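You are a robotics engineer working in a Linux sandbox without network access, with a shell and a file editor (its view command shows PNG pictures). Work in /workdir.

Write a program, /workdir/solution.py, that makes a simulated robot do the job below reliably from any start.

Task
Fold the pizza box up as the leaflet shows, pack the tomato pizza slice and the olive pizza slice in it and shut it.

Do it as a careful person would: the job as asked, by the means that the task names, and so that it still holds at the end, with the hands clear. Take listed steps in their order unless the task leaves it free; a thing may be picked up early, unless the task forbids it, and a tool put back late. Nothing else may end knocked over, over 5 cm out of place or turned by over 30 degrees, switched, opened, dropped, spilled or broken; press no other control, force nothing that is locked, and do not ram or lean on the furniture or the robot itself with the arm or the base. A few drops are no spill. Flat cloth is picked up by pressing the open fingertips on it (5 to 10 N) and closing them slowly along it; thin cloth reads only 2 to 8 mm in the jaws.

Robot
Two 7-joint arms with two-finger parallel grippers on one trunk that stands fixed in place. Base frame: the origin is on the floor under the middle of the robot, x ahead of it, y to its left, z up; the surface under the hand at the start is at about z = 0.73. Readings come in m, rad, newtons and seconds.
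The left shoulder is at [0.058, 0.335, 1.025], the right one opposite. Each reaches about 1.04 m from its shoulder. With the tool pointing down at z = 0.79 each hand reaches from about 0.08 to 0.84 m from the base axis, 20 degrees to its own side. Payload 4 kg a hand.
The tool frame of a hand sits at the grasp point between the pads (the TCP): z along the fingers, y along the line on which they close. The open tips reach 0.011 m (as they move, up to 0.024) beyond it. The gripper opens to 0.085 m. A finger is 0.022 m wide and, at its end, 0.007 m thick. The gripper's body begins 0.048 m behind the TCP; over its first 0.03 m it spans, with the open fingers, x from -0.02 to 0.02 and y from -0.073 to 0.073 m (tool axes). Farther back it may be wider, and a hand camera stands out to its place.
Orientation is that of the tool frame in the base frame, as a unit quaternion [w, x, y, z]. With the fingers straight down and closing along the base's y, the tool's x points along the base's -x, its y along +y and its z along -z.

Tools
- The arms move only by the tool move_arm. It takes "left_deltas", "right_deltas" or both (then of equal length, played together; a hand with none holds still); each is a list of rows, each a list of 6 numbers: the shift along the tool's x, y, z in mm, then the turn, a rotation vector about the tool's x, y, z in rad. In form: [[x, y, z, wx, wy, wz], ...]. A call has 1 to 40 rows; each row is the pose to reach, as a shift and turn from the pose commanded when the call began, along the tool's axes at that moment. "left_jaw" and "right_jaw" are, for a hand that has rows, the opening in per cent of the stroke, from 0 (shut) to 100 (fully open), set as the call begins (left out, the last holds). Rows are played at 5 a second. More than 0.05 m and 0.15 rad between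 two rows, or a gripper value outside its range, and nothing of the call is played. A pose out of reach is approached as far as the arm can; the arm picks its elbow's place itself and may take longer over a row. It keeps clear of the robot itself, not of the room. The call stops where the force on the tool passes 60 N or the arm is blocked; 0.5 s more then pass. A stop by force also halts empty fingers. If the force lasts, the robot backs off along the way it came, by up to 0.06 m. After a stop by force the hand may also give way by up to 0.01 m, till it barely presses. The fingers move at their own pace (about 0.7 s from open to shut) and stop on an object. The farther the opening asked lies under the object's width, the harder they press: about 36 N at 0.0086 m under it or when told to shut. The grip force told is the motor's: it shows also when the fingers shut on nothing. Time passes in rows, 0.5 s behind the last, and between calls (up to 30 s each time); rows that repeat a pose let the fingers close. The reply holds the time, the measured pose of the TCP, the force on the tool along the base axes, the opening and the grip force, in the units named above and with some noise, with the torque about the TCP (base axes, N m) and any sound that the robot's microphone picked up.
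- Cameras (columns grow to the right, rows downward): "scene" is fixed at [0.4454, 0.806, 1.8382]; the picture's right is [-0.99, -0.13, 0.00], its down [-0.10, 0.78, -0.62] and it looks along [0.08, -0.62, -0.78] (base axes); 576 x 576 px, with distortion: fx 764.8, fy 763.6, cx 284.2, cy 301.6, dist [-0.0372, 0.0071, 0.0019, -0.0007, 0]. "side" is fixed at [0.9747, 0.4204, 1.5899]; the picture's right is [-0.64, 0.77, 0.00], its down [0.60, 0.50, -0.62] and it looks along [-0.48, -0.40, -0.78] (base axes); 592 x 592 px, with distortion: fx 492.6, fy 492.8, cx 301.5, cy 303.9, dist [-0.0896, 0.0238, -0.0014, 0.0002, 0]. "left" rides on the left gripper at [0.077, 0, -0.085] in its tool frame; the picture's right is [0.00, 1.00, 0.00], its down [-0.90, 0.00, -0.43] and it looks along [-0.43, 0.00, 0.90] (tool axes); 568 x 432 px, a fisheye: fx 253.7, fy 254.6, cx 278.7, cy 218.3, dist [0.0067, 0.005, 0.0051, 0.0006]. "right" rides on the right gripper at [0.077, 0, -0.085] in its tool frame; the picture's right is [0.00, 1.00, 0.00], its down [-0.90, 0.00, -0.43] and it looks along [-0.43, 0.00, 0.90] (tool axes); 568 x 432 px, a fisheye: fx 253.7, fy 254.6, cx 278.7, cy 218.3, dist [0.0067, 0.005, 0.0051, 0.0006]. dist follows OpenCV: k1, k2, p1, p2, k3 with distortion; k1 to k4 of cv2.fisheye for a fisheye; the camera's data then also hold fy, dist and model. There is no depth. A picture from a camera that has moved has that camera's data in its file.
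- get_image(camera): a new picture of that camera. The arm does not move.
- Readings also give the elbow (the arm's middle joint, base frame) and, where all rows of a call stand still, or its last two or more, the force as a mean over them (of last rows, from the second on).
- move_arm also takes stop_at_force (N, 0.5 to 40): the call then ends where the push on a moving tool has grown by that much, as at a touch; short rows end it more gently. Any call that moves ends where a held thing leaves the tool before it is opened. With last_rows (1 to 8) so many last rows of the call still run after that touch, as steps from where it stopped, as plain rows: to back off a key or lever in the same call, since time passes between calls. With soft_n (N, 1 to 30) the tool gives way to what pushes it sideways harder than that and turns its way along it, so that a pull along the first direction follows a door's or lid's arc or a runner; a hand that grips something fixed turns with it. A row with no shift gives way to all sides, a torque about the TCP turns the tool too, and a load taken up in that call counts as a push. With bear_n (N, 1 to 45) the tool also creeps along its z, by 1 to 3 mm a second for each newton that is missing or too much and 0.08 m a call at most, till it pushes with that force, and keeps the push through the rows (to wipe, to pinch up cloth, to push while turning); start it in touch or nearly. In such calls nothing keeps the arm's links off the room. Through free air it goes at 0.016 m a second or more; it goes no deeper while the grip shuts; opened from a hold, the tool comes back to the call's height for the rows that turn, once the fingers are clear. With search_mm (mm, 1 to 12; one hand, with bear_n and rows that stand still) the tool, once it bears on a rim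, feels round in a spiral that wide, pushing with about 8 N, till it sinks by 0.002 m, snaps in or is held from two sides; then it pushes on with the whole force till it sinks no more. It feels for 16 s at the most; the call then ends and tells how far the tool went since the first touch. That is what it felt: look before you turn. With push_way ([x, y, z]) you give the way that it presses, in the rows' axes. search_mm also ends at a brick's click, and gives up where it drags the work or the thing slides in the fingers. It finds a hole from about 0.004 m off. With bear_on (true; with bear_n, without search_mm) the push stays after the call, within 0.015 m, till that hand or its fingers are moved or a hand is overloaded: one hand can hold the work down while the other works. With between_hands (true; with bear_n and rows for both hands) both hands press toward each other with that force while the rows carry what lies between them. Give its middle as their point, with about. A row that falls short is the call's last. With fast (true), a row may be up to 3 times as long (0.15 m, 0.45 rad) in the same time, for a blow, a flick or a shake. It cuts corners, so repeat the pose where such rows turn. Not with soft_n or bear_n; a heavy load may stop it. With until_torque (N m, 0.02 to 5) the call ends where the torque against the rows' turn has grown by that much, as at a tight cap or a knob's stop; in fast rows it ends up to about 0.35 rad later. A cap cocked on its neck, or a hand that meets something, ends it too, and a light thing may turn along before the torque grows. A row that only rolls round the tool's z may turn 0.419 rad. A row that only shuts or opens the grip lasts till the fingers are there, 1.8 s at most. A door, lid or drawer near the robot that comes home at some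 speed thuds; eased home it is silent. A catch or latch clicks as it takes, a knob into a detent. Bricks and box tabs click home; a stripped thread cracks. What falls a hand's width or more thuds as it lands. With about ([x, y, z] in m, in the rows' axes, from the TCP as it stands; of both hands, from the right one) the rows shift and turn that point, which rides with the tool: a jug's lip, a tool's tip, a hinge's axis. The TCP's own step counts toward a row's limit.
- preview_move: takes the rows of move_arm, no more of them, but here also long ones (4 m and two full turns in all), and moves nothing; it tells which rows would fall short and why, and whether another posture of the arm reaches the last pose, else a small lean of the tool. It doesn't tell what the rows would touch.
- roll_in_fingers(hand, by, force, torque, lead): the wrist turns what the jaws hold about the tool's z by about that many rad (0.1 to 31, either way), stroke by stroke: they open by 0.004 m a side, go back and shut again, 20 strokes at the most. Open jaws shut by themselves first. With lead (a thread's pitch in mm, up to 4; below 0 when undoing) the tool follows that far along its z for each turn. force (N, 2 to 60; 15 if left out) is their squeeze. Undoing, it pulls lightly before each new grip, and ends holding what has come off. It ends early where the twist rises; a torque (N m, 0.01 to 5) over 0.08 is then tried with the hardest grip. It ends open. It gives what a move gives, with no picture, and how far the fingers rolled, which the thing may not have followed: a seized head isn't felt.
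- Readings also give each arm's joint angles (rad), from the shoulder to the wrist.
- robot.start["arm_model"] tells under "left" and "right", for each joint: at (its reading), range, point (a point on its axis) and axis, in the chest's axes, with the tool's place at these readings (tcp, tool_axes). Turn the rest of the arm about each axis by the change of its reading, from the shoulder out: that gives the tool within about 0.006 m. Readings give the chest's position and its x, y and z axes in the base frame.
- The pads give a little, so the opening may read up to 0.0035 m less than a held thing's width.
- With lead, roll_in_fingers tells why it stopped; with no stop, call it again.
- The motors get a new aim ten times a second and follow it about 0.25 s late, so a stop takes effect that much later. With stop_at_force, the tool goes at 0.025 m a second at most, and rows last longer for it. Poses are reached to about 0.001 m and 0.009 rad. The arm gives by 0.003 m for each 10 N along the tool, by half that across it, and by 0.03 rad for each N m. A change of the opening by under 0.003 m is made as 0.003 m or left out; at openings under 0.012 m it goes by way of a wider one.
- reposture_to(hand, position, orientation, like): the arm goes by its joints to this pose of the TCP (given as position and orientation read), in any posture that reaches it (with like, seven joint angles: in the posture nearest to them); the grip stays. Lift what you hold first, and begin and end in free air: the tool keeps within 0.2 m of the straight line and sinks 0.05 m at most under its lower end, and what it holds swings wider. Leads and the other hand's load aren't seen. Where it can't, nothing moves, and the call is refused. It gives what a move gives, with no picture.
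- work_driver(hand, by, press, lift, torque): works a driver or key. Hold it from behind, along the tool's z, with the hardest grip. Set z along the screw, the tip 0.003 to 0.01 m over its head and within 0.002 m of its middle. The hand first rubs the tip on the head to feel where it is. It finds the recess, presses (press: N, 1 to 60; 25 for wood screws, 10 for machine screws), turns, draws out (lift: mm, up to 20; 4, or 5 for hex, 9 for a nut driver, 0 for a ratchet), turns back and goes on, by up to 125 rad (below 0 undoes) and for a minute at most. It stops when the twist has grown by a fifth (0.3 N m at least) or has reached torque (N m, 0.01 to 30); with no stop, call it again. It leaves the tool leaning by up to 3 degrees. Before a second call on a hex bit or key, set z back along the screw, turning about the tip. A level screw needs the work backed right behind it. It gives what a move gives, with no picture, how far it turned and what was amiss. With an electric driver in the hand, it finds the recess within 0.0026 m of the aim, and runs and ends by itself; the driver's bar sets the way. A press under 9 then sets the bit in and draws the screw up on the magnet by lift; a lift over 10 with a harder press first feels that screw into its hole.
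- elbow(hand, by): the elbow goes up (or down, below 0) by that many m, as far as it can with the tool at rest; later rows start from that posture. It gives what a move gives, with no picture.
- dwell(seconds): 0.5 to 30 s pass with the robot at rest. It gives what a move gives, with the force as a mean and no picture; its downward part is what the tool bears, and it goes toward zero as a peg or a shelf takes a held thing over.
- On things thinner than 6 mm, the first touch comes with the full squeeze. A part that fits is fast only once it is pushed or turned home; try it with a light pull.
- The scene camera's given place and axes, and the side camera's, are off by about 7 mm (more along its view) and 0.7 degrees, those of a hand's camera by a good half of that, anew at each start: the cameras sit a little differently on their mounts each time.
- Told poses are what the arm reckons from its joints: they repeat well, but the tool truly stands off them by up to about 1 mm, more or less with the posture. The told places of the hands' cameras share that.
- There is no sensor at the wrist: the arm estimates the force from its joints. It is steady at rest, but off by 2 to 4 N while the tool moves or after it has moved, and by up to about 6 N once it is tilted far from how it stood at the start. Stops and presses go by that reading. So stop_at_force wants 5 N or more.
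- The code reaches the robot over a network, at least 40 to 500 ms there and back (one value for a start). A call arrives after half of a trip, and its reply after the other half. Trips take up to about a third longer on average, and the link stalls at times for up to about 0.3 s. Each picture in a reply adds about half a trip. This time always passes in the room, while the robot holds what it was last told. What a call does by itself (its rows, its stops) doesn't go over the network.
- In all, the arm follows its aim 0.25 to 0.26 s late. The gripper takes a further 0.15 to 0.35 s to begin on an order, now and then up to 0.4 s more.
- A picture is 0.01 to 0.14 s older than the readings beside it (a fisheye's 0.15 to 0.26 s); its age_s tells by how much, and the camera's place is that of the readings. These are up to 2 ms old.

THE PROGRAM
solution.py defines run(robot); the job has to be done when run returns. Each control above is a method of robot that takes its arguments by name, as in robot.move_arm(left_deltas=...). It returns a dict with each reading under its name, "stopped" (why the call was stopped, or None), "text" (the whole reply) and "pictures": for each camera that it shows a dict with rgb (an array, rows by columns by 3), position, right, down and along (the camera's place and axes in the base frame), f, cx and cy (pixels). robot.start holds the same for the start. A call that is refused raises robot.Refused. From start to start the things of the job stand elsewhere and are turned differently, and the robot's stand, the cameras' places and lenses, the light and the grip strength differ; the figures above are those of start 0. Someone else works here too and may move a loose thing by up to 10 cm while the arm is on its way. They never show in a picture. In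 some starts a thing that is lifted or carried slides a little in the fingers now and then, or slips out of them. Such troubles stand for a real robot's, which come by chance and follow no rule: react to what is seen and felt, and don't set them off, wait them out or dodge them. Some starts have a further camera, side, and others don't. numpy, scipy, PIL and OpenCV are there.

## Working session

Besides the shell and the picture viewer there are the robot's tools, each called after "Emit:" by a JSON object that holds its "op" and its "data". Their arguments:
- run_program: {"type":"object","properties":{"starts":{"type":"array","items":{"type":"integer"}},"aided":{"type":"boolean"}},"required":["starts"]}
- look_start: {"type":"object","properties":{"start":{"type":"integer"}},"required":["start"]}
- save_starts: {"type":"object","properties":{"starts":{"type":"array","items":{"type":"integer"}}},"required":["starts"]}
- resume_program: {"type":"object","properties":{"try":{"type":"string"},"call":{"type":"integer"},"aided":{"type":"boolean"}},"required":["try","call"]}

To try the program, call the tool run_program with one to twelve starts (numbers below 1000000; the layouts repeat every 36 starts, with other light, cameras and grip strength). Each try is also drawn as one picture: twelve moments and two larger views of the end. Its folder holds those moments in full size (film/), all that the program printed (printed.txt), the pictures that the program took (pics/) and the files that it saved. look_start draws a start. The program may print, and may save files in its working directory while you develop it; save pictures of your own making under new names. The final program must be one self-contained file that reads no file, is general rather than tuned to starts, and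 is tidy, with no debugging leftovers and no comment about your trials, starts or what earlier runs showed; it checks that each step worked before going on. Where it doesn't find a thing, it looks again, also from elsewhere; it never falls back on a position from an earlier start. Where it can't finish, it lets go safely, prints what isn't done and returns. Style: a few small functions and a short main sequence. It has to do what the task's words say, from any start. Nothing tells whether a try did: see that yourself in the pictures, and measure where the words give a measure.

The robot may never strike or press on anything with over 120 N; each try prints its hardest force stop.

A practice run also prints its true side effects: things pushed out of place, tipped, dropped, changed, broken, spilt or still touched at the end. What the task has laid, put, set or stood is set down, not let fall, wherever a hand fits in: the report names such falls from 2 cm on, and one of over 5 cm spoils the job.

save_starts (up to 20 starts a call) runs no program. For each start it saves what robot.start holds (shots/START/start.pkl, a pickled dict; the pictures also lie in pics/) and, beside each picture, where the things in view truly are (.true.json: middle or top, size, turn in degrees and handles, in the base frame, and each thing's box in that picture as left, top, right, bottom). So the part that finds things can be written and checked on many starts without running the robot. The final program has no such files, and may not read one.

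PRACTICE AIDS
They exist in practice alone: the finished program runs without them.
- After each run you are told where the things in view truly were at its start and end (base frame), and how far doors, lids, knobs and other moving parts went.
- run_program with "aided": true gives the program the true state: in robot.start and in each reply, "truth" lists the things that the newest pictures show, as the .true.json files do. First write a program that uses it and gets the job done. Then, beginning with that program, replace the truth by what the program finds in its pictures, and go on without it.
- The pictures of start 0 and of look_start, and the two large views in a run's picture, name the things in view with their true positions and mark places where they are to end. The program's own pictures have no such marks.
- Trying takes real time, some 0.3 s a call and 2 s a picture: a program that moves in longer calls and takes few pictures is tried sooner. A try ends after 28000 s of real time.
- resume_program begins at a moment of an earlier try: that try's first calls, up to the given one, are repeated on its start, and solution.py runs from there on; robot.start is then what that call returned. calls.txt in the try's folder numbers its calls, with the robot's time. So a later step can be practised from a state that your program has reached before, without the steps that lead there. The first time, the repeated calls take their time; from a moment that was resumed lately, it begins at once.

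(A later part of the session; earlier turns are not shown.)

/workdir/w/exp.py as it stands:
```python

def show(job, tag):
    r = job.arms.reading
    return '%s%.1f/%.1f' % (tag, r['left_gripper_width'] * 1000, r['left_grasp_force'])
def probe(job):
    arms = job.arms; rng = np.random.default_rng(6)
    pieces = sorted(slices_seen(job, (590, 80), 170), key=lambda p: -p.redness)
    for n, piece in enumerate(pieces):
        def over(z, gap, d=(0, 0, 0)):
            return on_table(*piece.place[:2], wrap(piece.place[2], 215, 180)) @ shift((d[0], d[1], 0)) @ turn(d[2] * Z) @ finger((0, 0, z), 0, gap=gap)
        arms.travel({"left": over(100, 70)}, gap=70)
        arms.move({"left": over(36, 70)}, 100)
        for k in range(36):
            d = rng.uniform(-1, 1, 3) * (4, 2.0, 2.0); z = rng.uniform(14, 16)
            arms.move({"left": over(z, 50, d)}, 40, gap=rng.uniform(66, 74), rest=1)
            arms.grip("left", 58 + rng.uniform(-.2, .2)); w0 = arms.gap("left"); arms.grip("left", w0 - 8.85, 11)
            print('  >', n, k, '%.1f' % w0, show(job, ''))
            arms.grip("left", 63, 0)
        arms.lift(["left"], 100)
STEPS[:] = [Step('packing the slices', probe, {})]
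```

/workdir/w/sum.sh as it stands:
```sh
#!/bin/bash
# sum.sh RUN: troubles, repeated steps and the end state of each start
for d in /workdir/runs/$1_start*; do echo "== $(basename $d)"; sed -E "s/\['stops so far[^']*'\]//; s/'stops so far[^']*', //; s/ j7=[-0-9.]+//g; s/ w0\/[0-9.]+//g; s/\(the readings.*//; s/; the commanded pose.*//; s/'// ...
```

Emit:
{"op": "run_program", "data": {"starts": [145,146,149,151,152,153,154,155], "aided": true}}

```text
start 145: the program ran to its end; ended at 738 s after 335 calls; force stops 0; side effects: none; picture: runs/071_start145/film.png
truly, at the start (base frame, m): pizza box middle [0.456, -0.075, 0.731], turned 167.0 degrees; tomato pizza slice middle [0.487, 0.243, 0.75], turned 113.0 degrees; pizza box inside top [0.456, -0.076, 0.732], turned 167.0 degrees; olive pizza slice middle [0.565, 0.279, 0.75], turned 118.0 degrees; pizza box left back ear middle [0.544, -0.217, 0.731], turned to 0.0 degrees (shut 90.0, open 0.0); pizza box back wall middle [0.43, -0.192, 0.731], turned to -0.0 degrees (shut 90.0, open 0.0); pizza box left side middle [0.57, -0.1, 0.731], turned to 0.0 degrees (shut 90.0, open 0.0); serving board middle [0.526, 0.261, 0.736], turned 25.0 degrees; pizza box left lid wing middle [0.509, -0.334, 0.731], turned to 0.0 degrees (shut 90.0, open 0.0); pizza box lid middle [0.404, -0.307, 0.731], turned to 0.0 degrees (shut 90.0, open 0.0); pizza box leaflet middle [0.783, -0.138, 0.863], turned -101.0 degrees; pizza box right back ear middle [0.316, -0.166, 0.731], turned to 0.0 degrees (shut 90.0, open 0.0); pizza box right side middle [0.342, -0.049, 0.731], turned to 0.0 degrees (shut 90.0, open 0.0); pizza box left front ear middle [0.597, 0.018, 0.731], turned to -0.0 degrees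 (shut 90.0, open 0.0); pizza box front wall middle [0.483, 0.043, 0.731], turned to -0.0 degrees (shut 90.0, open 0.0); pizza box inner wall middle [0.495, 0.098, 0.731], turned to -0.0 degrees (shut 90.0, open 0.0)
truly, at the end (base frame, m): pizza box middle [0.39, -0.009, 0.731], turned 180.0 degrees; tomato pizza slice middle [0.393, -0.062, 0.74], turned -179.0 degrees; pizza box inside top [0.39, -0.011, 0.732], turned 180.0 degrees; olive pizza slice middle [0.391, 0.015, 0.74], turned -179.0 degrees; pizza box wall top middle [0.39, 0.083, 0.783], turned to 93.9 degrees (shut 90.0, open 0.0); pizza box lid middle [0.39, -0.015, 0.782], turned to 92.9 degrees (shut 90.0, open 0.0); pizza box lid flap middle [0.39, 0.077, 0.759], turned to 87.0 degrees (shut 90.0, open 0.0); pizza box front wall middle [0.39, 0.085, 0.757], turned to 89.5 degrees (shut 90.0, open 0.0); pizza box inner wall middle [0.39, 0.08, 0.757], turned to 85.3 degrees (shut 90.0, open 0.0); pizza box right front ear middle [0.329, 0.083, 0.756], turned to 90.0 degrees (shut 90.0, open 0.0); pizza box left front ear middle [0.452, 0.083, 0.757], turned to 89.6 degrees (shut 90.0, open 0.0); pizza box right lid wing middle [0.304, -0.011, 0.761], turned to 94.0 degrees (shut 90.0, open 0.0); pizza box back wall middle [0.389, -0.105, 0.757], turned to 87.7 degrees (shut 90.0, open 0.0); pizza box right side middle [0.299, -0.009, 0.757], turned to 90.8 degrees (shut 90.0, open 0.0); pizza box right back ear middle [0.326, -0.102, 0.756], turned to 89.6 degrees (shut 90.0, open 0.0); pizza box left back ear middle [0.452, -0.102, 0.757], turned to 89.5 degrees (shut 90.0, open 0.0)
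truly, parts that move: pizza box left back ear turns from 90 (shut) to 0 (open) degrees: 0 at the start, -27.7 to 157.2 on the way, 89.5 at the end; pizza box back wall turns from 90 (shut) to 0 (open) degrees: -0 at the start, -4.3 to 90.5 on the way, 87.7 at the end; pizza box left side turns from 90 (shut) to 0 (open) degrees: 0 at the start, 0 to 149.6 on the way, 90.2 at the end; pizza box left lid wing turns from 90 (shut) to 0 (open) degrees: 0 at the start, 0 to 159.5 on the way, 94.5 at the end; pizza box lid turns from 90 (shut) to 0 (open) degrees: 0 at the start, -2.6 to 92.9 on the way, 92.9 at the end; pizza box right back ear turns from 90 (shut) to 0 (open) degrees: 0 at the start, -27.7 to 157 on the way, 89.6 at the end; pizza box right side turns from 90 (shut) to 0 (open) degrees: 0 at the start, 0 to 149 on the way, 90.8 at the end; pizza box left front ear turns from 90 (shut) to 0 (open) degrees: -0 at the start, -27.7 to 156.8 on the way, 89.6 at the end

start 146: the program ran to its end; ended at 721 s after 329 calls; force stops 0; side effects: none; picture: runs/071_start146/film.png
truly, at the start (base frame, m): pizza box middle [0.49, -0.229, 0.731], turned -175.0 degrees; tomato pizza slice middle [0.548, 0.195, 0.75], turned -70.0 degrees; pizza box inside top [0.49, -0.23, 0.732], turned -175.0 degrees; olive pizza slice middle [0.469, 0.163, 0.75], turned -65.0 degrees; serving board middle [0.508, 0.179, 0.736], turned -158.0 degrees; pizza box left side middle [0.607, -0.218, 0.731], turned to 0.0 degrees (shut 90.0, open 0.0); pizza box leaflet middle [0.739, -0.272, 0.863], turned -88.0 degrees; pizza box front wall middle [0.479, -0.109, 0.731], turned to -0.0 degrees (shut 90.0, open 0.0); pizza box right side middle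 [0.373, -0.24, 0.731], turned to 0.0 degrees (shut 90.0, open 0.0); pizza box back wall middle [0.501, -0.349, 0.731], turned to -0.0 degrees (shut 90.0, open 0.0); pizza box wall top middle [0.476, -0.081, 0.731], turned to -0.0 degrees (shut 90.0, open 0.0); pizza box left front ear middle [0.595, -0.097, 0.731], turned to -0.0 degrees (shut 90.0, open 0.0); pizza box inner wall middle [0.474, -0.053, 0.731], turned to -0.0 degrees (shut 90.0, open 0.0); pizza box right front ear middle [0.363, -0.119, 0.731], turned to -0.0 degrees (shut 90.0, open 0.0); pizza box left back ear middle [0.617, -0.338, 0.731], turned to 0.0 degrees (shut 90.0, open 0.0); bottle pump middle [0.601, 0.47, 0.796], turned 0.0 degrees
truly, at the end (base frame, m): pizza box middle [0.395, -0.062, 0.731], turned 180.0 degrees; tomato pizza slice middle [0.397, -0.115, 0.74], turned 4.0 degrees; pizza box inside top [0.395, -0.064, 0.732], turned 180.0 degrees; pizza box wall top middle [0.396, 0.03, 0.783], turned to 94.4 degrees (shut 90.0, open 0.0); pizza box lid middle [0.395, -0.068, 0.784], turned to 91.7 degrees (shut 90.0, open 0.0); pizza box lid flap middle [0.396, 0.024, 0.762], turned to 88.1 degrees (shut 90.0, open 0.0); pizza box front wall middle [0.396, 0.032, 0.757], turned to 89.5 degrees (shut 90.0, open 0.0); pizza box inner wall middle [0.396, 0.027, 0.757], turned to 84.8 degrees (shut 90.0, open 0.0); pizza box right front ear middle [0.334, 0.03, 0.757], turned to 89.7 degrees (shut 90.0, open 0.0); pizza box left front ear middle [0.457, 0.03, 0.757], turned to 89.6 degrees (shut 90.0, open 0.0); pizza box right lid wing middle [0.309, -0.064, 0.763], turned to 92.6 degrees (shut 90.0, open 0.0); pizza box back wall middle [0.395, -0.158, 0.757], turned to 87.9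 degrees (shut 90.0, open 0.0); pizza box right back ear middle [0.332, -0.153, 0.757], turned to 92.5 degrees (shut 90.0, open 0.0); pizza box right side middle [0.304, -0.062, 0.757], turned to 90.3 degrees (shut 90.0, open 0.0); pizza box left lid wing middle [0.482, -0.064, 0.763], turned to 93.3 degrees (shut 90.0, open 0.0); pizza box left back ear middle [0.458, -0.154, 0.757], turned to 92.0 degrees (shut 90.0, open 0.0)
truly, parts that move: pizza box left side turns from 90 (shut) to 0 (open) degrees: 0 at the start, 0 to 149.8 on the way, 90 at the end; pizza box front wall turns from 90 (shut) to 0 (open) degrees: -0 at the start, -0.1 to 90.6 on the way, 89.5 at the end; pizza box right side turns from 90 (shut) to 0 (open) degrees: 0 at the start, 0 to 149.9 on the way, 90.3 at the end; pizza box back wall turns from 90 (shut) to 0 (open) degrees: -0 at the start, -3.6 to 90.5 on the way, 87.9 at the end; pizza box wall top turns from 90 (shut) to 0 (open) degrees: -0 at the start, -0 to 102.9 on the way, 94.4 at the end; pizza box left front ear turns from 90 (shut) to 0 (open) degrees: -0 at the start, -27.7 to 159.5 on the way, 89.6 at the end; pizza box inner wall turns from 90 (shut) to 0 (open) degrees: -0 at the start, -0 to 104.6 on the way, 84.8 at the end; pizza box right front ear turns from 90 (shut) to 0 (open) degrees: -0 at the start, -27.7 to 170.4 on the way, 89.7 at the end

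start 149: the program ran to its end; ended at 810 s after 332 calls; force stops 0; side effects: none; picture: runs/071_start149/film.png
truly, at the start (base frame, m): pizza box middle [0.574, -0.226, 0.731], turned 163.0 degrees; tomato pizza slice middle [0.512, 0.16, 0.75], turned -77.0 degrees; pizza box inside top [0.574, -0.227, 0.732], turned 163.0 degrees; olive pizza slice middle [0.429, 0.137, 0.75], turned -72.0 degrees; serving board middle [0.471, 0.149, 0.736], turned -165.0 degrees; pizza box right side middle [0.462, -0.192, 0.731], turned to 0.0 degrees (shut 90.0, open 0.0); pizza box right back ear middle [0.427, -0.307, 0.731], turned to 0.0 degrees (shut 90.0, open 0.0); pizza box back wall middle [0.539, -0.341, 0.731], turned to -0.0 degrees (shut 90.0, open 0.0); pizza box right front ear middle [0.498, -0.076, 0.731], turned to -0.0 degrees (shut 90.0, open 0.0); pizza box front wall middle [0.609, -0.111, 0.731], turned to -0.0 degrees (shut 90.0, open 0.0); pizza box wall top middle [0.618, -0.083, 0.731], turned to -0.0 degrees (shut 90.0, open 0.0); pizza box left side middle [0.686, -0.26, 0.731], turned to 0.0 degrees (shut 90.0, open 0.0); bottle pump middle [0.651, 0.47, 0.796], turned 0.0 degrees; pizza box inner wall middle [0.626, -0.057, 0.731], turned to -0.0 degrees (shut 90.0, open 0.0); pizza box left back ear middle [0.651, -0.375, 0.731], turned to 0.0 degrees (shut 90.0, open 0.0); pizza box left front ear middle [0.721, -0.144, 0.731], turned to -0.0 degrees (shut 90.0, open 0.0)
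truly, at the end (base frame, m): pizza box middle [0.444, -0.089, 0.731], turned 179.0 degrees; tomato pizza slice middle [0.443, -0.141, 0.74], turned 1.0 degrees; pizza box inside top [0.444, -0.09, 0.732], turned 179.0 degrees; olive pizza slice middle [0.445, -0.073, 0.74], turned -1.0 degrees; pizza box wall top middle [0.445, 0.004, 0.783], turned to 93.7 degrees (shut 90.0, open 0.0); pizza box lid middle [0.444, -0.094, 0.78], turned to 94.1 degrees (shut 90.0, open 0.0); pizza box front wall middle [0.445, 0.006, 0.757], turned to 89.5 degrees (shut 90.0, open 0.0); pizza box inner wall middle [0.445, 0.001, 0.757], turned to 85.5 degrees (shut 90.0, open 0.0); pizza box right front ear middle [0.383, 0.004, 0.757], turned to 89.6 degrees (shut 90.0, open 0.0); pizza box lid flap middle [0.445, -0.003, 0.755], turned to 85.8 degrees (shut 90.0, open 0.0); pizza box left front ear middle [0.507, 0.003, 0.757], turned to 89.6 degrees (shut 90.0, open 0.0); pizza box back wall middle [0.443, -0.184, 0.757], turned to 87.8 degrees (shut 90.0, open 0.0); pizza box right lid wing middle [0.358, -0.09, 0.759], turned to 94.9 degrees (shut 90.0, open 0.0); pizza box right side middle [0.353, -0.088, 0.757], turned to 90.4 degrees (shut 90.0, open 0.0); pizza box right back ear middle [0.38, -0.181, 0.756], turned to 89.5 degrees (shut 90.0, open 0.0); pizza box left back ear middle [0.506, -0.182, 0.757], turned to 89.5 degrees (shut 90.0, open 0.0)
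truly, parts that move: pizza box right side turns from 90 (shut) to 0 (open) degrees: 0 at the start, 0 to 150.2 on the way, 90.4 at the end; pizza box right back ear turns from 90 (shut) to 0 (open) degrees: 0 at the start, -27.8 to 157 on the way, 89.5 at the end; pizza box back wall turns from 90 (shut) to 0 (open) degrees: -0 at the start, -3.1 to 90.5 on the way, 87.8 at the end; pizza box right front ear turns from 90 (shut) to 0 (open) degrees: -0 at the start, -27.9 to 166.2 on the way, 89.6 at the end; pizza box front wall turns from 90 (shut) to 0 (open) degrees: -0 at the start, -0.1 to 90.6 on the way, 89.5 at the end; pizza box wall top turns from 90 (shut) to 0 (open) degrees: -0 at the start, -0 to 103.1 on the way, 93.7 at the end; pizza box left side turns from 90 (shut) to 0 (open) degrees: 0 at the start, 0 to 147.8 on the way, 89.7 at the end; pizza box inner wall turns from 90 (shut) to 0 (open) degrees: -0 at the start, -0 to 105.2 on the way, 85.5 at the end

start 151: the program ran to its end; ended at 847 s after 332 calls; force stops 0; side effects: none; picture: runs/071_start151/film.png
truly, at the start (base frame, m): pizza box middle [0.388, -0.208, 0.731], turned -180.0 degrees; tomato pizza slice middle [0.353, 0.158, 0.75], turned 166.0 degrees; pizza box inside top [0.388, -0.209, 0.732], turned -180.0 degrees; olive pizza slice middle [0.371, 0.242, 0.75], turned 171.0 degrees; pizza box leaflet middle [0.662, -0.217, 0.863], turned -87.0 degrees; pizza box left side middle [0.505, -0.207, 0.731], turned to 0.0 degrees (shut 90.0, open 0.0); pizza box left back ear middle [0.506, -0.327, 0.731], turned to 0.0 degrees (shut 90.0, open 0.0); pizza box left front ear middle [0.504, -0.086, 0.731], turned to -0.0 degrees (shut 90.0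, open 0.0); serving board middle [0.362, 0.2, 0.736], turned 78.0 degrees; pizza box back wall middle [0.389, -0.329, 0.731], turned to -0.0 degrees (shut 90.0, open 0.0); pizza box front wall middle [0.387, -0.087, 0.731], turned to -0.0 degrees (shut 90.0, open 0.0); pizza box wall top middle [0.387, -0.059, 0.731], turned to -0.0 degrees (shut 90.0, open 0.0); pizza box inner wall middle [0.387, -0.031, 0.731], turned to -0.0 degrees (shut 90.0, open 0.0); bottle pump middle [0.501, 0.52, 0.796], turned 0.0 degrees; pizza box right side middle [0.271, -0.209, 0.731], turned to 0.0 degrees (shut 90.0, open 0.0); pizza box left lid wing middle [0.498, -0.449, 0.731], turned to 0.0 degrees (shut 90.0, open 0.0)
truly, at the end (base frame, m): pizza box middle [0.311, -0.042, 0.731], turned -180.0 degrees; tomato pizza slice middle [0.314, -0.093, 0.74], turned -179.0 degrees; pizza box inside top [0.311, -0.043, 0.732], turned -180.0 degrees; olive pizza slice middle [0.313, -0.02, 0.74], turned -180.0 degrees; pizza box wall top middle [0.31, 0.051, 0.783], turned to 94.5 degrees (shut 90.0, open 0.0); pizza box lid middle [0.311, -0.048, 0.783], turned to 92.4 degrees (shut 90.0, open 0.0); pizza box lid flap middle [0.31, 0.044, 0.761], turned to 87.4 degrees (shut 90.0, open 0.0); pizza box front wall middle [0.31, 0.053, 0.757], turned to 89.5 degrees (shut 90.0, open 0.0); pizza box inner wall middle [0.31, 0.048, 0.757], turned to 84.7 degrees (shut 90.0, open 0.0); pizza box right front ear middle [0.249, 0.05, 0.756], turned to 89.6 degrees (shut 90.0, open 0.0); pizza box left front ear middle [0.372, 0.051, 0.757], turned to 89.6 degrees (shut 90.0, open 0.0); pizza box right lid wing middle [0.224, -0.044, 0.762], turned to 91.9 degrees (shut 90.0, open 0.0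); pizza box back wall middle [0.311, -0.138, 0.757], turned to 87.7 degrees (shut 90.0, open 0.0); pizza box right back ear middle [0.248, -0.135, 0.756], turned to 89.5 degrees (shut 90.0, open 0.0); pizza box right side middle [0.22, -0.042, 0.757], turned to 90.5 degrees (shut 90.0, open 0.0); pizza box left lid wing middle [0.397, -0.043, 0.762], turned to 93.7 degrees (shut 90.0, open 0.0)
truly, parts that move: pizza box left side turns from 90 (shut) to 0 (open) degrees: 0 at the start, 0 to 149.5 on the way, 89.7 at the end; pizza box left back ear turns from 90 (shut) to 0 (open) degrees: 0 at the start, -27.7 to 158.5 on the way, 89.5 at the end; pizza box left front ear turns from 90 (shut) to 0 (open) degrees: -0 at the start, -27.7 to 156.7 on the way, 89.6 at the end; pizza box back wall turns from 90 (shut) to 0 (open) degrees: -0 at the start, -2.3 to 90.5 on the way, 87.7 at the end; pizza box front wall turns from 90 (shut) to 0 (open) degrees: -0 at the start, -0.1 to 90.5 on the way, 89.5 at the end; pizza box wall top turns from 90 (shut) to 0 (open) degrees: -0 at the start, -0 to 102.6 on the way, 94.5 at the end; pizza box inner wall turns from 90 (shut) to 0 (open) degrees: -0 at the start, -0 to 104.6 on the way, 84.7 at the end; pizza box right side turns from 90 (shut) to 0 (open) degrees: 0 at the start, 0 to 148.2 on the way, 90.5 at the end

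start 152: the program ran to its end; ended at 716 s after 334 calls; force stops 0; side effects: none; picture: runs/071_start152/film.png
truly, at the start (base frame, m): pizza box middle [0.452, -0.217, 0.731], turned -171.0 degrees; tomato pizza slice middle [0.474, 0.169, 0.75], turned 112.0 degrees; pizza box inside top [0.452, -0.219, 0.732], turned -171.0 degrees; olive pizza slice middle [0.553, 0.205, 0.75], turned 117.0 degrees; pizza box left back ear middle [0.586, -0.318, 0.731], turned to 0.0 degrees (shut 90.0, open 0.0); pizza box left side middle [0.568, -0.199, 0.731], turned to 0.0 degrees (shut 90.0, open 0.0); serving board middle [0.514, 0.187, 0.736], turned 24.0 degrees; pizza box back wall middle [0.471, -0.337, 0.731], turned to -0.0 degrees (shut 90.0, open 0.0); pizza box leaflet middle [0.774, -0.175, 0.863], turned -83.0 degrees; pizza box left lid wing middle [0.597, -0.439, 0.731], turned to 0.0 degrees (shut 90.0, open 0.0); pizza box lid middle [0.489, -0.452, 0.731], turned to 0.0 degrees (shut 90.0, open 0.0); pizza box left front ear middle [0.548, -0.079, 0.731], turned to -0.0 degrees (shut 90.0, open 0.0); pizza box inner wall middle [0.424, -0.042, 0.731], turned to -0.0 degrees (shut 90.0, open 0.0); pizza box front wall middle [0.433, -0.098, 0.731], turned to -0.0 degrees (shut 90.0, open 0.0); pizza box right back ear middle [0.355, -0.354, 0.731], turned to 0.0 degrees (shut 90.0, open 0.0); pizza box right side middle [0.336, -0.236, 0.731], turned to 0.0 degrees (shut 90.0, open 0.0)
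truly, at the end (base frame, m): pizza box middle [0.39, -0.056, 0.731], turned 180.0 degrees; pizza box inside top [0.39, -0.057, 0.732], turned 180.0 degrees; olive pizza slice middle [0.391, -0.03, 0.74], turned 179.0 degrees; pizza box wall top middle [0.391, 0.037, 0.783], turned to 94.0 degrees (shut 90.0, open 0.0); pizza box lid middle [0.39, -0.061, 0.78], turned to 93.8 degrees (shut 90.0, open 0.0); pizza box front wall middle [0.391, 0.039, 0.757], turned to 89.5 degrees (shut 90.0, open 0.0); pizza box inner wall middle [0.391, 0.034, 0.757], turned to 85.2 degrees (shut 90.0, open 0.0); pizza box right front ear middle [0.329, 0.037, 0.757], turned to 89.7 degrees (shut 90.0, open 0.0); pizza box lid flap middle [0.391, 0.031, 0.756], turned to 86.1 degrees (shut 90.0, open 0.0); pizza box left front ear middle [0.453, 0.036, 0.757], turned to 89.6 degrees (shut 90.0, open 0.0); pizza box back wall middle [0.389, -0.151, 0.757], turned to 87.8 degrees (shut 90.0, open 0.0); pizza box right lid wing middle [0.304, -0.057, 0.759], turned to 92.7 degrees (shut 90.0, open 0.0); pizza box right back ear middle [0.326, -0.148, 0.757], turned to 89.5 degrees (shut 90.0, open 0.0); pizza box right side middle [0.299, -0.055, 0.757], turned to 89.8 degrees (shut 90.0, open 0.0); pizza box left back ear middle [0.453, -0.148, 0.757], turned to 89.5 degrees (shut 90.0, open 0.0); pizza box left lid wing middle [0.476, -0.059, 0.759], turned to 94.2 degrees (shut 90.0, open 0.0)
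truly, parts that move: pizza box left back ear turns from 90 (shut) to 0 (open) degrees: 0 at the start, -27.7 to 154.9 on the way, 89.5 at the end; pizza box left side turns from 90 (shut) to 0 (open) degrees: 0 at the start, 0 to 149.6 on the way, 90 at the end; pizza box back wall turns from 90 (shut) to 0 (open) degrees: -0 at the start, -2.7 to 90.5 on the way, 87.8 at the end; pizza box left lid wing turns from 90 (shut) to 0 (open) degrees: 0 at the start, 0 to 158.5 on the way, 94.2 at the end; pizza box lid turns from 90 (shut) to 0 (open) degrees: 0 at the start, -3.2 to 93.8 on the way, 93.8 at the end; pizza box left front ear turns from 90 (shut) to 0 (open) degrees: -0 at the start, -27.7 to 157.6 on the way, 89.6 at the end; pizza box inner wall turns from 90 (shut) to 0 (open) degrees: -0 at the start, -0 to 104.5 on the way, 85.2 at the end; pizza box front wall turns from 90 (shut) to 0 (open) degrees: -0 at the start, -0.1 to 90.6 on the way, 89.5 at the end

start 153: the program ran to its end; ended at 813 s after 331 calls; force stops 0; side effects: none; picture: runs/071_start153/film.png
truly, at the start (base frame, m): pizza box middle [0.397, -0.149, 0.731], turned 167.0 degrees; tomato pizza slice middle [0.475, 0.139, 0.75], turned -167.0 degrees; pizza box inside top [0.397, -0.15, 0.732], turned 167.0 degrees; olive pizza slice middle [0.453, 0.222, 0.75], turned -162.0 degrees; bottle pump middle [0.551, 0.47, 0.796], turned 0.0 degrees; serving board middle [0.464, 0.181, 0.736], turned 105.0 degrees; pizza box left side middle [0.511, -0.175, 0.731], turned to 0.0 degrees (shut 90.0, open 0.0); pizza box leaflet middle [0.738, -0.269, 0.863], turned -107.0 degrees; pizza box left back ear middle [0.484, -0.292, 0.731], turned to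 0.0 degrees (shut 90.0, open 0.0); pizza box left front ear middle [0.538, -0.057, 0.731], turned to -0.0 degrees (shut 90.0, open 0.0); pizza box back wall middle [0.37, -0.267, 0.731], turned to -0.0 degrees (shut 90.0, open 0.0); pizza box front wall middle [0.424, -0.031, 0.731], turned to -0.0 degrees (shut 90.0, open 0.0); pizza box wall top middle [0.431, -0.004, 0.731], turned to -0.0 degrees (shut 90.0, open 0.0); palm brush middle [0.63, 0.475, 0.774], turned 90.0 degrees; pizza box inner wall middle [0.437, 0.023, 0.731], turned to -0.0 degrees (shut 90.0, open 0.0); pizza box left lid wing middle [0.448, -0.409, 0.731], turned to 0.0 degrees (shut 90.0, open 0.0)
truly, at the end (base frame, m): pizza box middle [0.34, -0.054, 0.731], turned 180.0 degrees; tomato pizza slice middle [0.343, -0.11, 0.74], turned 179.0 degrees; pizza box inside top [0.34, -0.055, 0.732], turned 180.0 degrees; pizza box wall top middle [0.341, 0.038, 0.783], turned to 93.9 degrees (shut 90.0, open 0.0); pizza box lid middle [0.34, -0.06, 0.782], turned to 93.0 degrees (shut 90.0, open 0.0); pizza box lid flap middle [0.341, 0.032, 0.758], turned to 86.8 degrees (shut 90.0, open 0.0); pizza box front wall middle [0.341, 0.041, 0.757], turned to 89.5 degrees (shut 90.0, open 0.0); pizza box inner wall middle [0.341, 0.035, 0.757], turned to 85.3 degrees (shut 90.0, open 0.0); pizza box right front ear middle [0.279, 0.039, 0.757], turned to 89.6 degrees (shut 90.0, open 0.0); pizza box left front ear middle [0.403, 0.038, 0.757], turned to 89.6 degrees (shut 90.0, open 0.0); pizza box back wall middle [0.339, -0.15, 0.757], turned to 87.8 degrees (shut 90.0, open 0.0); pizza box right lid wing middle [0.254, -0.056, 0.761], turned to 92.7 degrees (shut 90.0, open 0.0); pizza box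 right back ear middle [0.276, -0.146, 0.757], turned to 90.0 degrees (shut 90.0, open 0.0); pizza box right side middle [0.249, -0.054, 0.757], turned to 90.0 degrees (shut 90.0, open 0.0); pizza box left back ear middle [0.403, -0.147, 0.757], turned to 89.9 degrees (shut 90.0, open 0.0); pizza box left lid wing middle [0.426, -0.057, 0.761], turned to 93.4 degrees (shut 90.0, open 0.0)
truly, parts that move: pizza box left side turns from 90 (shut) to 0 (open) degrees: 0 at the start, 0 to 149.2 on the way, 89.8 at the end; pizza box left back ear turns from 90 (shut) to 0 (open) degrees: 0 at the start, -27.7 to 157.3 on the way, 89.9 at the end; pizza box left front ear turns from 90 (shut) to 0 (open) degrees: -0 at the start, -27.7 to 157.3 on the way, 89.6 at the end; pizza box back wall turns from 90 (shut) to 0 (open) degrees: -0 at the start, -3.5 to 90.5 on the way, 87.8 at the end; pizza box front wall turns from 90 (shut) to 0 (open) degrees: -0 at the start, -0.1 to 90.5 on the way, 89.5 at the end; pizza box wall top turns from 90 (shut) to 0 (open) degrees: -0 at the start, -0 to 102.7 on the way, 93.9 at the end; pizza box inner wall turns from 90 (shut) to 0 (open) degrees: -0 at the start, -0 to 104.8 on the way, 85.3 at the end; pizza box left lid wing turns from 90 (shut) to 0 (open) degrees: 0 at the start, 0 to 156.4 on the way, 93.4 at the end

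start 154: the program ran to its end; ended at 757 s after 337 calls; force stops 0; side effects: none; picture: runs/071_start154/film.png
truly, at the start (base frame, m): pizza box middle [0.345, -0.012, 0.731], turned -175.0 degrees; tomato pizza slice middle [0.508, 0.197, 0.751], turned -128.0 degrees; pizza box inside top [0.345, -0.013, 0.732], turned -175.0 degrees; olive pizza slice middle [0.439, 0.248, 0.751], turned -123.0 degrees; pizza box left back ear middle [0.471, -0.122, 0.731], turned to 0.0 degrees (shut 90.0, open 0.0); bottle pump middle [0.551, 0.57, 0.796], turned 0.0 degrees; pizza box left side middle [0.461, -0.003, 0.731], turned to 0.0 degrees (shut 90.0, open 0.0); pizza box leaflet middle [0.761, -0.055, 0.863], turned -89.0 degrees; serving board middle [0.474, 0.223, 0.737], turned 144.0 degrees; pizza box left lid wing middle [0.473, -0.244, 0.731], turned to 0.0 degrees (shut 90.0, open 0.0); pizza box back wall middle [0.355, -0.133, 0.731], turned to -0.0 degrees (shut 90.0, open 0.0); palm brush middle [0.63, 0.575, 0.774], turned 90.0 degrees; pizza box lid middle [0.364, -0.249, 0.731], turned to 0.0 degrees (shut 90.0, open 0.0); pizza box left front ear middle [0.451, 0.118, 0.731], turned to -0.0 degrees (shut 90.0, open 0.0); pizza box inner wall middle [0.33, 0.164, 0.731], turned to -0.0 degrees (shut 90.0, open 0.0); pizza box front wall middle [0.335, 0.108, 0.731], turned to -0.0 degrees (shut 90.0, open 0.0)
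truly, at the end (base frame, m): pizza box middle [0.341, -0.026, 0.731], turned 179.0 degrees; tomato pizza slice middle [0.344, -0.081, 0.74], turned -1.0 degrees; pizza box inside top [0.341, -0.027, 0.732], turned 179.0 degrees; olive pizza slice middle [0.345, -0.008, 0.74], turned -1.0 degrees; pizza box wall top middle [0.343, 0.066, 0.783], turned to 94.1 degrees (shut 90.0, open 0.0); pizza box lid middle [0.341, -0.032, 0.783], turned to 92.1 degrees (shut 90.0, open 0.0); pizza box lid flap middle [0.342, 0.06, 0.762], turned to 87.7 degrees (shut 90.0, open 0.0); pizza box front wall middle [0.343, 0.069, 0.757], turned to 89.5 degrees (shut 90.0, open 0.0); pizza box inner wall middle [0.342, 0.063, 0.757], turned to 85.1 degrees (shut 90.0, open 0.0); pizza box right front ear middle [0.281, 0.067, 0.757], turned to 89.6 degrees (shut 90.0, open 0.0); pizza box left front ear middle [0.404, 0.065, 0.757], turned to 89.6 degrees (shut 90.0, open 0.0); pizza box right lid wing middle [0.254, -0.026, 0.762], turned to 92.1 degrees (shut 90.0, open 0.0); pizza box back wall middle [0.34, -0.122, 0.757], turned to 87.7 degrees (shut 90.0, open 0.0); pizza box right back ear middle [0.276, -0.117, 0.757], turned to 90.0 degrees (shut 90.0, open 0.0); pizza box right side middle [0.25, -0.025, 0.757], turned to 89.7 degrees (shut 90.0, open 0.0); pizza box left back ear middle [0.403, -0.119, 0.757], turned to 89.9 degrees (shut 90.0, open 0.0)
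truly, parts that move: pizza box left back ear turns from 90 (shut) to 0 (open) degrees: 0 at the start, -27.7 to 156 on the way, 89.9 at the end; pizza box left side turns from 90 (shut) to 0 (open) degrees: 0 at the start, 0 to 149.9 on the way, 89.8 at the end; pizza box left lid wing turns from 90 (shut) to 0 (open) degrees: 0 at the start, 0 to 157.4 on the way, 93.9 at the end; pizza box back wall turns from 90 (shut) to 0 (open) degrees: -0 at the start, -3.6 to 90.5 on the way, 87.7 at the end; pizza box lid turns from 90 (shut) to 0 (open) degrees: 0 at the start, -2.7 to 92.1 on the way, 92.1 at the end; pizza box left front ear turns from 90 (shut) to 0 (open) degrees: -0 at the start, -27.7 to 158.1 on the way, 89.6 at the end; pizza box inner wall turns from 90 (shut) to 0 (open) degrees: -0 at the start, -0 to 105.6 on the way, 85.1 at the end; pizza box front wall turns from 90 (shut) to 0 (open) degrees: -0 at the start, -0.1 to 90.6 on the way, 89.5 at the end

start 155: the program ran to its end; ended at 750 s after 332 calls; force stops 0; side effects: none; picture: runs/071_start155/film.png
truly, at the start (base frame, m): pizza box middle [0.522, -0.071, 0.731], turned -178.0 degrees; tomato pizza slice middle [0.638, 0.228, 0.75], turned -104.0 degrees; pizza box inside top [0.522, -0.072, 0.732], turned -178.0 degrees; olive pizza slice middle [0.554, 0.247, 0.75], turned -99.0 degrees; bottle pump middle [0.651, 0.52, 0.796], turned 0.0 degrees; serving board middle [0.596, 0.238, 0.736], turned 168.0 degrees; pizza box right side middle [0.405, -0.074, 0.731], turned to 0.0 degrees (shut 90.0, open 0.0); pizza box right back ear middle [0.41, -0.194, 0.731], turned to 0.0 degrees (shut 90.0, open 0.0); pizza box back wall middle [0.526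, -0.191, 0.731], turned to -0.0 degrees (shut 90.0, open 0.0); pizza box right front ear middle [0.402, 0.047, 0.731], turned to -0.0 degrees (shut 90.0, open 0.0); pizza box front wall middle [0.519, 0.05, 0.731], turned to -0.0 degrees (shut 90.0, open 0.0); palm brush middle [0.73, 0.525, 0.774], turned 90.0 degrees; pizza box wall top middle [0.518, 0.078, 0.731], turned to -0.0 degrees (shut 90.0, open 0.0); pizza box inner wall middle [0.517, 0.106, 0.731], turned to -0.0 degrees (shut 90.0, open 0.0); pizza box left side middle [0.639, -0.067, 0.731], turned to 0.0 degrees (shut 90.0, open 0.0); pizza box left back ear middle [0.643, -0.187, 0.731], turned to 0.0 degrees (shut 90.0, open 0.0)
truly, at the end (base frame, m): pizza box middle [0.44, -0.005, 0.731], turned 179.0 degrees; tomato pizza slice middle [0.439, -0.059, 0.74], turned 0.0 degrees; pizza box inside top [0.44, -0.007, 0.732], turned 179.0 degrees; olive pizza slice middle [0.442, 0.018, 0.74], turned 0.0 degrees; pizza box wall top middle [0.442, 0.087, 0.783], turned to 93.6 degrees (shut 90.0, open 0.0); pizza box lid middle [0.44, -0.011, 0.783], turned to 92.2 degrees (shut 90.0, open 0.0); pizza box lid flap middle [0.442, 0.081, 0.761], turned to 87.6 degrees (shut 90.0, open 0.0); pizza box front wall middle [0.442, 0.089, 0.757], turned to 89.5 degrees (shut 90.0, open 0.0); pizza box inner wall middle [0.442, 0.084, 0.757], turned to 85.6 degrees (shut 90.0, open 0.0); pizza box right front ear middle [0.38, 0.088, 0.757], turned to 89.6 degrees (shut 90.0, open 0.0); pizza box left front ear middle [0.504, 0.086, 0.757], turned to 89.6 degrees (shut 90.0, open 0.0); pizza box right lid wing middle [0.354, -0.006, 0.762], turned to 94.1 degrees (shut 90.0, open 0.0); pizza box back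 wall middle [0.439, -0.101, 0.757], turned to 87.7 degrees (shut 90.0, open 0.0); pizza box right side middle [0.349, -0.004, 0.757], turned to 90.2 degrees (shut 90.0, open 0.0); pizza box right back ear middle [0.376, -0.097, 0.757], turned to 89.9 degrees (shut 90.0, open 0.0); pizza box left lid wing middle [0.527, -0.008, 0.762], turned to 93.5 degrees (shut 90.0, open 0.0)
truly, parts that move: pizza box right side turns from 90 (shut) to 0 (open) degrees: 0 at the start, 0 to 149.4 on the way, 90.2 at the end; pizza box right back ear turns from 90 (shut) to 0 (open) degrees: 0 at the start, -27.7 to 157.7 on the way, 89.9 at the end; pizza box back wall turns from 90 (shut) to 0 (open) degrees: -0 at the start, -3.4 to 90.5 on the way, 87.7 at the end; pizza box right front ear turns from 90 (shut) to 0 (open) degrees: -0 at the start, -27.7 to 165 on the way, 89.6 at the end; pizza box front wall turns from 90 (shut) to 0 (open) degrees: -0 at the start, -0.1 to 90.5 on the way, 89.5 at the end; pizza box wall top turns from 90 (shut) to 0 (open) degrees: -0 at the start, -0 to 102.9 on the way, 93.6 at the end; pizza box inner wall turns from 90 (shut) to 0 (open) degrees: -0 at the start, -0 to 104.8 on the way, 85.6 at the end; pizza box left side turns from 90 (shut) to 0 (open) degrees: 0 at the start, 0 to 147.7 on the way, 89.7 at the end
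```

```bash
cd /workdir; w/sum.sh 071
```

```text
== 071_start145
!281 t615 pack.put l F[0, 0, 2] w50/2.3 tomato[394, -60, 740, 179, 0] [stopped in row 13 (left hand): the held thing left the tool
#END call 335 t738 {fwall: 90, wtop: 94, iwall: 85, bwall: 88, lid: 93, flap: 87, nside: 91, nwing: 94, nbear: 90, nfear: 90, fside: 90, fwing: 94, fbear: 90, ffear: 90}
== 071_start146
#END call 329 t720 {fwall: 90, wtop: 94, iwall: 85, bwall: 88, lid: 92, flap: 88, nside: 90, nwing: 93, nbear: 92, nfear: 90, fside: 90, fwing: 93, fbear: 92, ffear: 90}
== 071_start149
#END call 332 t809 {fwall: 90, wtop: 94, iwall: 86, bwall: 88, lid: 94, flap: 86, nside: 90, nwing: 95, nbear: 90, nfear: 90, fside: 90, fwing: 95, fbear: 90, ffear: 90}
== 071_start151
#END call 332 t845 {fwall: 90, wtop: 94, iwall: 85, bwall: 88, lid: 92, flap: 87, nside: 90, nwing: 92, nbear: 90, nfear: 90, fside: 90, fwing: 94, fbear: 90, ffear: 90}
== 071_start152
!141 t312 lock_front l F[0, -1, 2] w32/1.2 wtop=96 iwall=42 nfear=92 [stopped in row 3 (left hand): the held thing left the tool
!297 t617 grip_slice.grip l F[0, -1, -1] w51/1.1  [stopped in row 6 (left hand): the held thing left the tool
#END call 334 t716 {fwall: 90, wtop: 94, iwall: 85, bwall: 88, lid: 94, flap: 86, nside: 90, nwing: 93, nbear: 90, nfear: 90, fside: 90, fwing: 94, fbear: 90, ffear: 90}
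== 071_start153
!293 t701 grip_slice.grip l F[1, 2, -1] w52/0.5  [stopped in row 7 (left hand): the held thing left the tool
!294 t703 grip_slice.grip l F[2, 2, -1] w50/1.7  [stopped in row 1 (left hand): the held thing left the tool
#END call 331 t811 {fwall: 90, wtop: 94, iwall: 85, bwall: 88, lid: 93, flap: 87, nside: 90, nwing: 93, nbear: 90, nfear: 90, fside: 90, fwing: 93, fbear: 90, ffear: 90}
== 071_start154
!303 t666 pack.put l F[0, 0, 1] w50/1.5 olive[343, -5, 740, 359, 0] [stopped in row 13 (left hand): the held thing left the tool
#END call 337 t756 {fwall: 90, wtop: 94, iwall: 85, bwall: 88, lid: 92, flap: 88, nside: 90, nwing: 92, nbear: 90, nfear: 90, fside: 90, fwing: 94, fbear: 90, ffear: 90}
== 071_start155
#END call 332 t750 {fwall: 90, wtop: 94, iwall: 86, bwall: 88, lid: 92, flap: 88, nside: 90, nwing: 94, nbear: 90, nfear: 90, fside: 90, fwing: 94, fbear: 90, ffear: 90}
```

```bash
cd /workdir; ls; wc -l p/*.py; cat w/mk.py; cat w/sum.sh; cat w/lg.sh
```

```text
log.txt
p
pics
runs
shots
solution.py
start0
w
  118 p/a_geo.py
  194 p/b_vis.py
   60 p/c_vis.py
  151 p/d_arm.py
  109 p/e_job.py
  468 p/f_steps.py
 1100 total
"""mk.py [final] | [exp] [run:call[:steps] ...]: build solution.py"""
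import sys,glob,pickle,re,numpy as np
src=''.join(open(f).read() for f in sorted(glob.glob('/workdir/p/*.py')))
a=sys.argv[1:]
if a!=['final']:
    states=[]; exp='exp' in a
    for rc in a:
        if rc=='exp': continue
        run,call,n=(rc+':99').split(':')[:3]; d=glob.glob(f'/workdir/runs/{run}*')[0]; log=open(d+'/log.txt').read()
        m=re.search(r'#STEP (.*) call %s t(\d+)'%call,log)
        if m: states.append((float(m[2]),int(call),m[1],int(n),pickle.load(open(f'{d}/state_{call}.pkl','rb'))))
        else:
            name=[x[0] for x in re.findall(r'#STEP (.*) call (\d+)',log) if int(x[1])<int(call)][-1]
            t=[float(x[1]) for x in re.findall(r'^[ !](\d+) t(\d+)',log,re.M) if int(x[0])<=int(call)][-1]
            states.append((t,int(call),name,int(n),[r for r in pickle.load(open(d+'/sees.pkl','rb')) if r['n']>=int(call)][0]['before']))
    np.set_printoptions(precision=5,linewidth=10**6)
    src+='\nfrom numpy import array\nSTATES=%r\nBASE,STATE=0,None\n'%(states,)+open('/workdir/w/dbg.py').read()
    if exp: src+=open('/workdir/w/exp.py').read()
open('/workdir/solution.py','w').write(src); compile(src,'s','exec')
#!/bin/bash
# sum.sh RUN: troubles, repeated steps and the end state of each start
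for d in /workdir/runs/$1_start*; do echo "== $(basename $d)"; sed -E "s/\['stops so far[^']*'\]//; s/'stops so far[^']*', //; s/ j7=[-0-9.]+//g; s/ w0\/[0-9.]+//g; s/\(the readings.*//; s/; the commanded pose.*//; s/'//g" $d/log.txt | grep -E '^[^ #-]|^#END' | grep -vE 'pack.pick.*as much as|heard: click, click\]|^\*.* see lr .*err \[ ?-?[0-5]\.[0-9]? +-?[0-3]\.|^\*.*confirm \[ ?-?[0-8]\.[0-9]? +-?[0-8]\.' | cut -c1-${2:-190}; done
#!/bin/bash
# lg.sh RUN [pattern]: the log without the quiet lines and without grip / joint readings
f=$(ls -d /workdir/runs/$1*/log.txt | head -1)
sed -E "s/\['stops so far[^']*'\]//; s/'stops so far[^']*', //; s/ j7=[-0-9.]+//g; s/ w0\/[0-9.]+//g; s/\(the readings.*//; s/; the commanded pose.*//" $f | grep -E "${2:-.}" | cut -c1-${3:-200}
```

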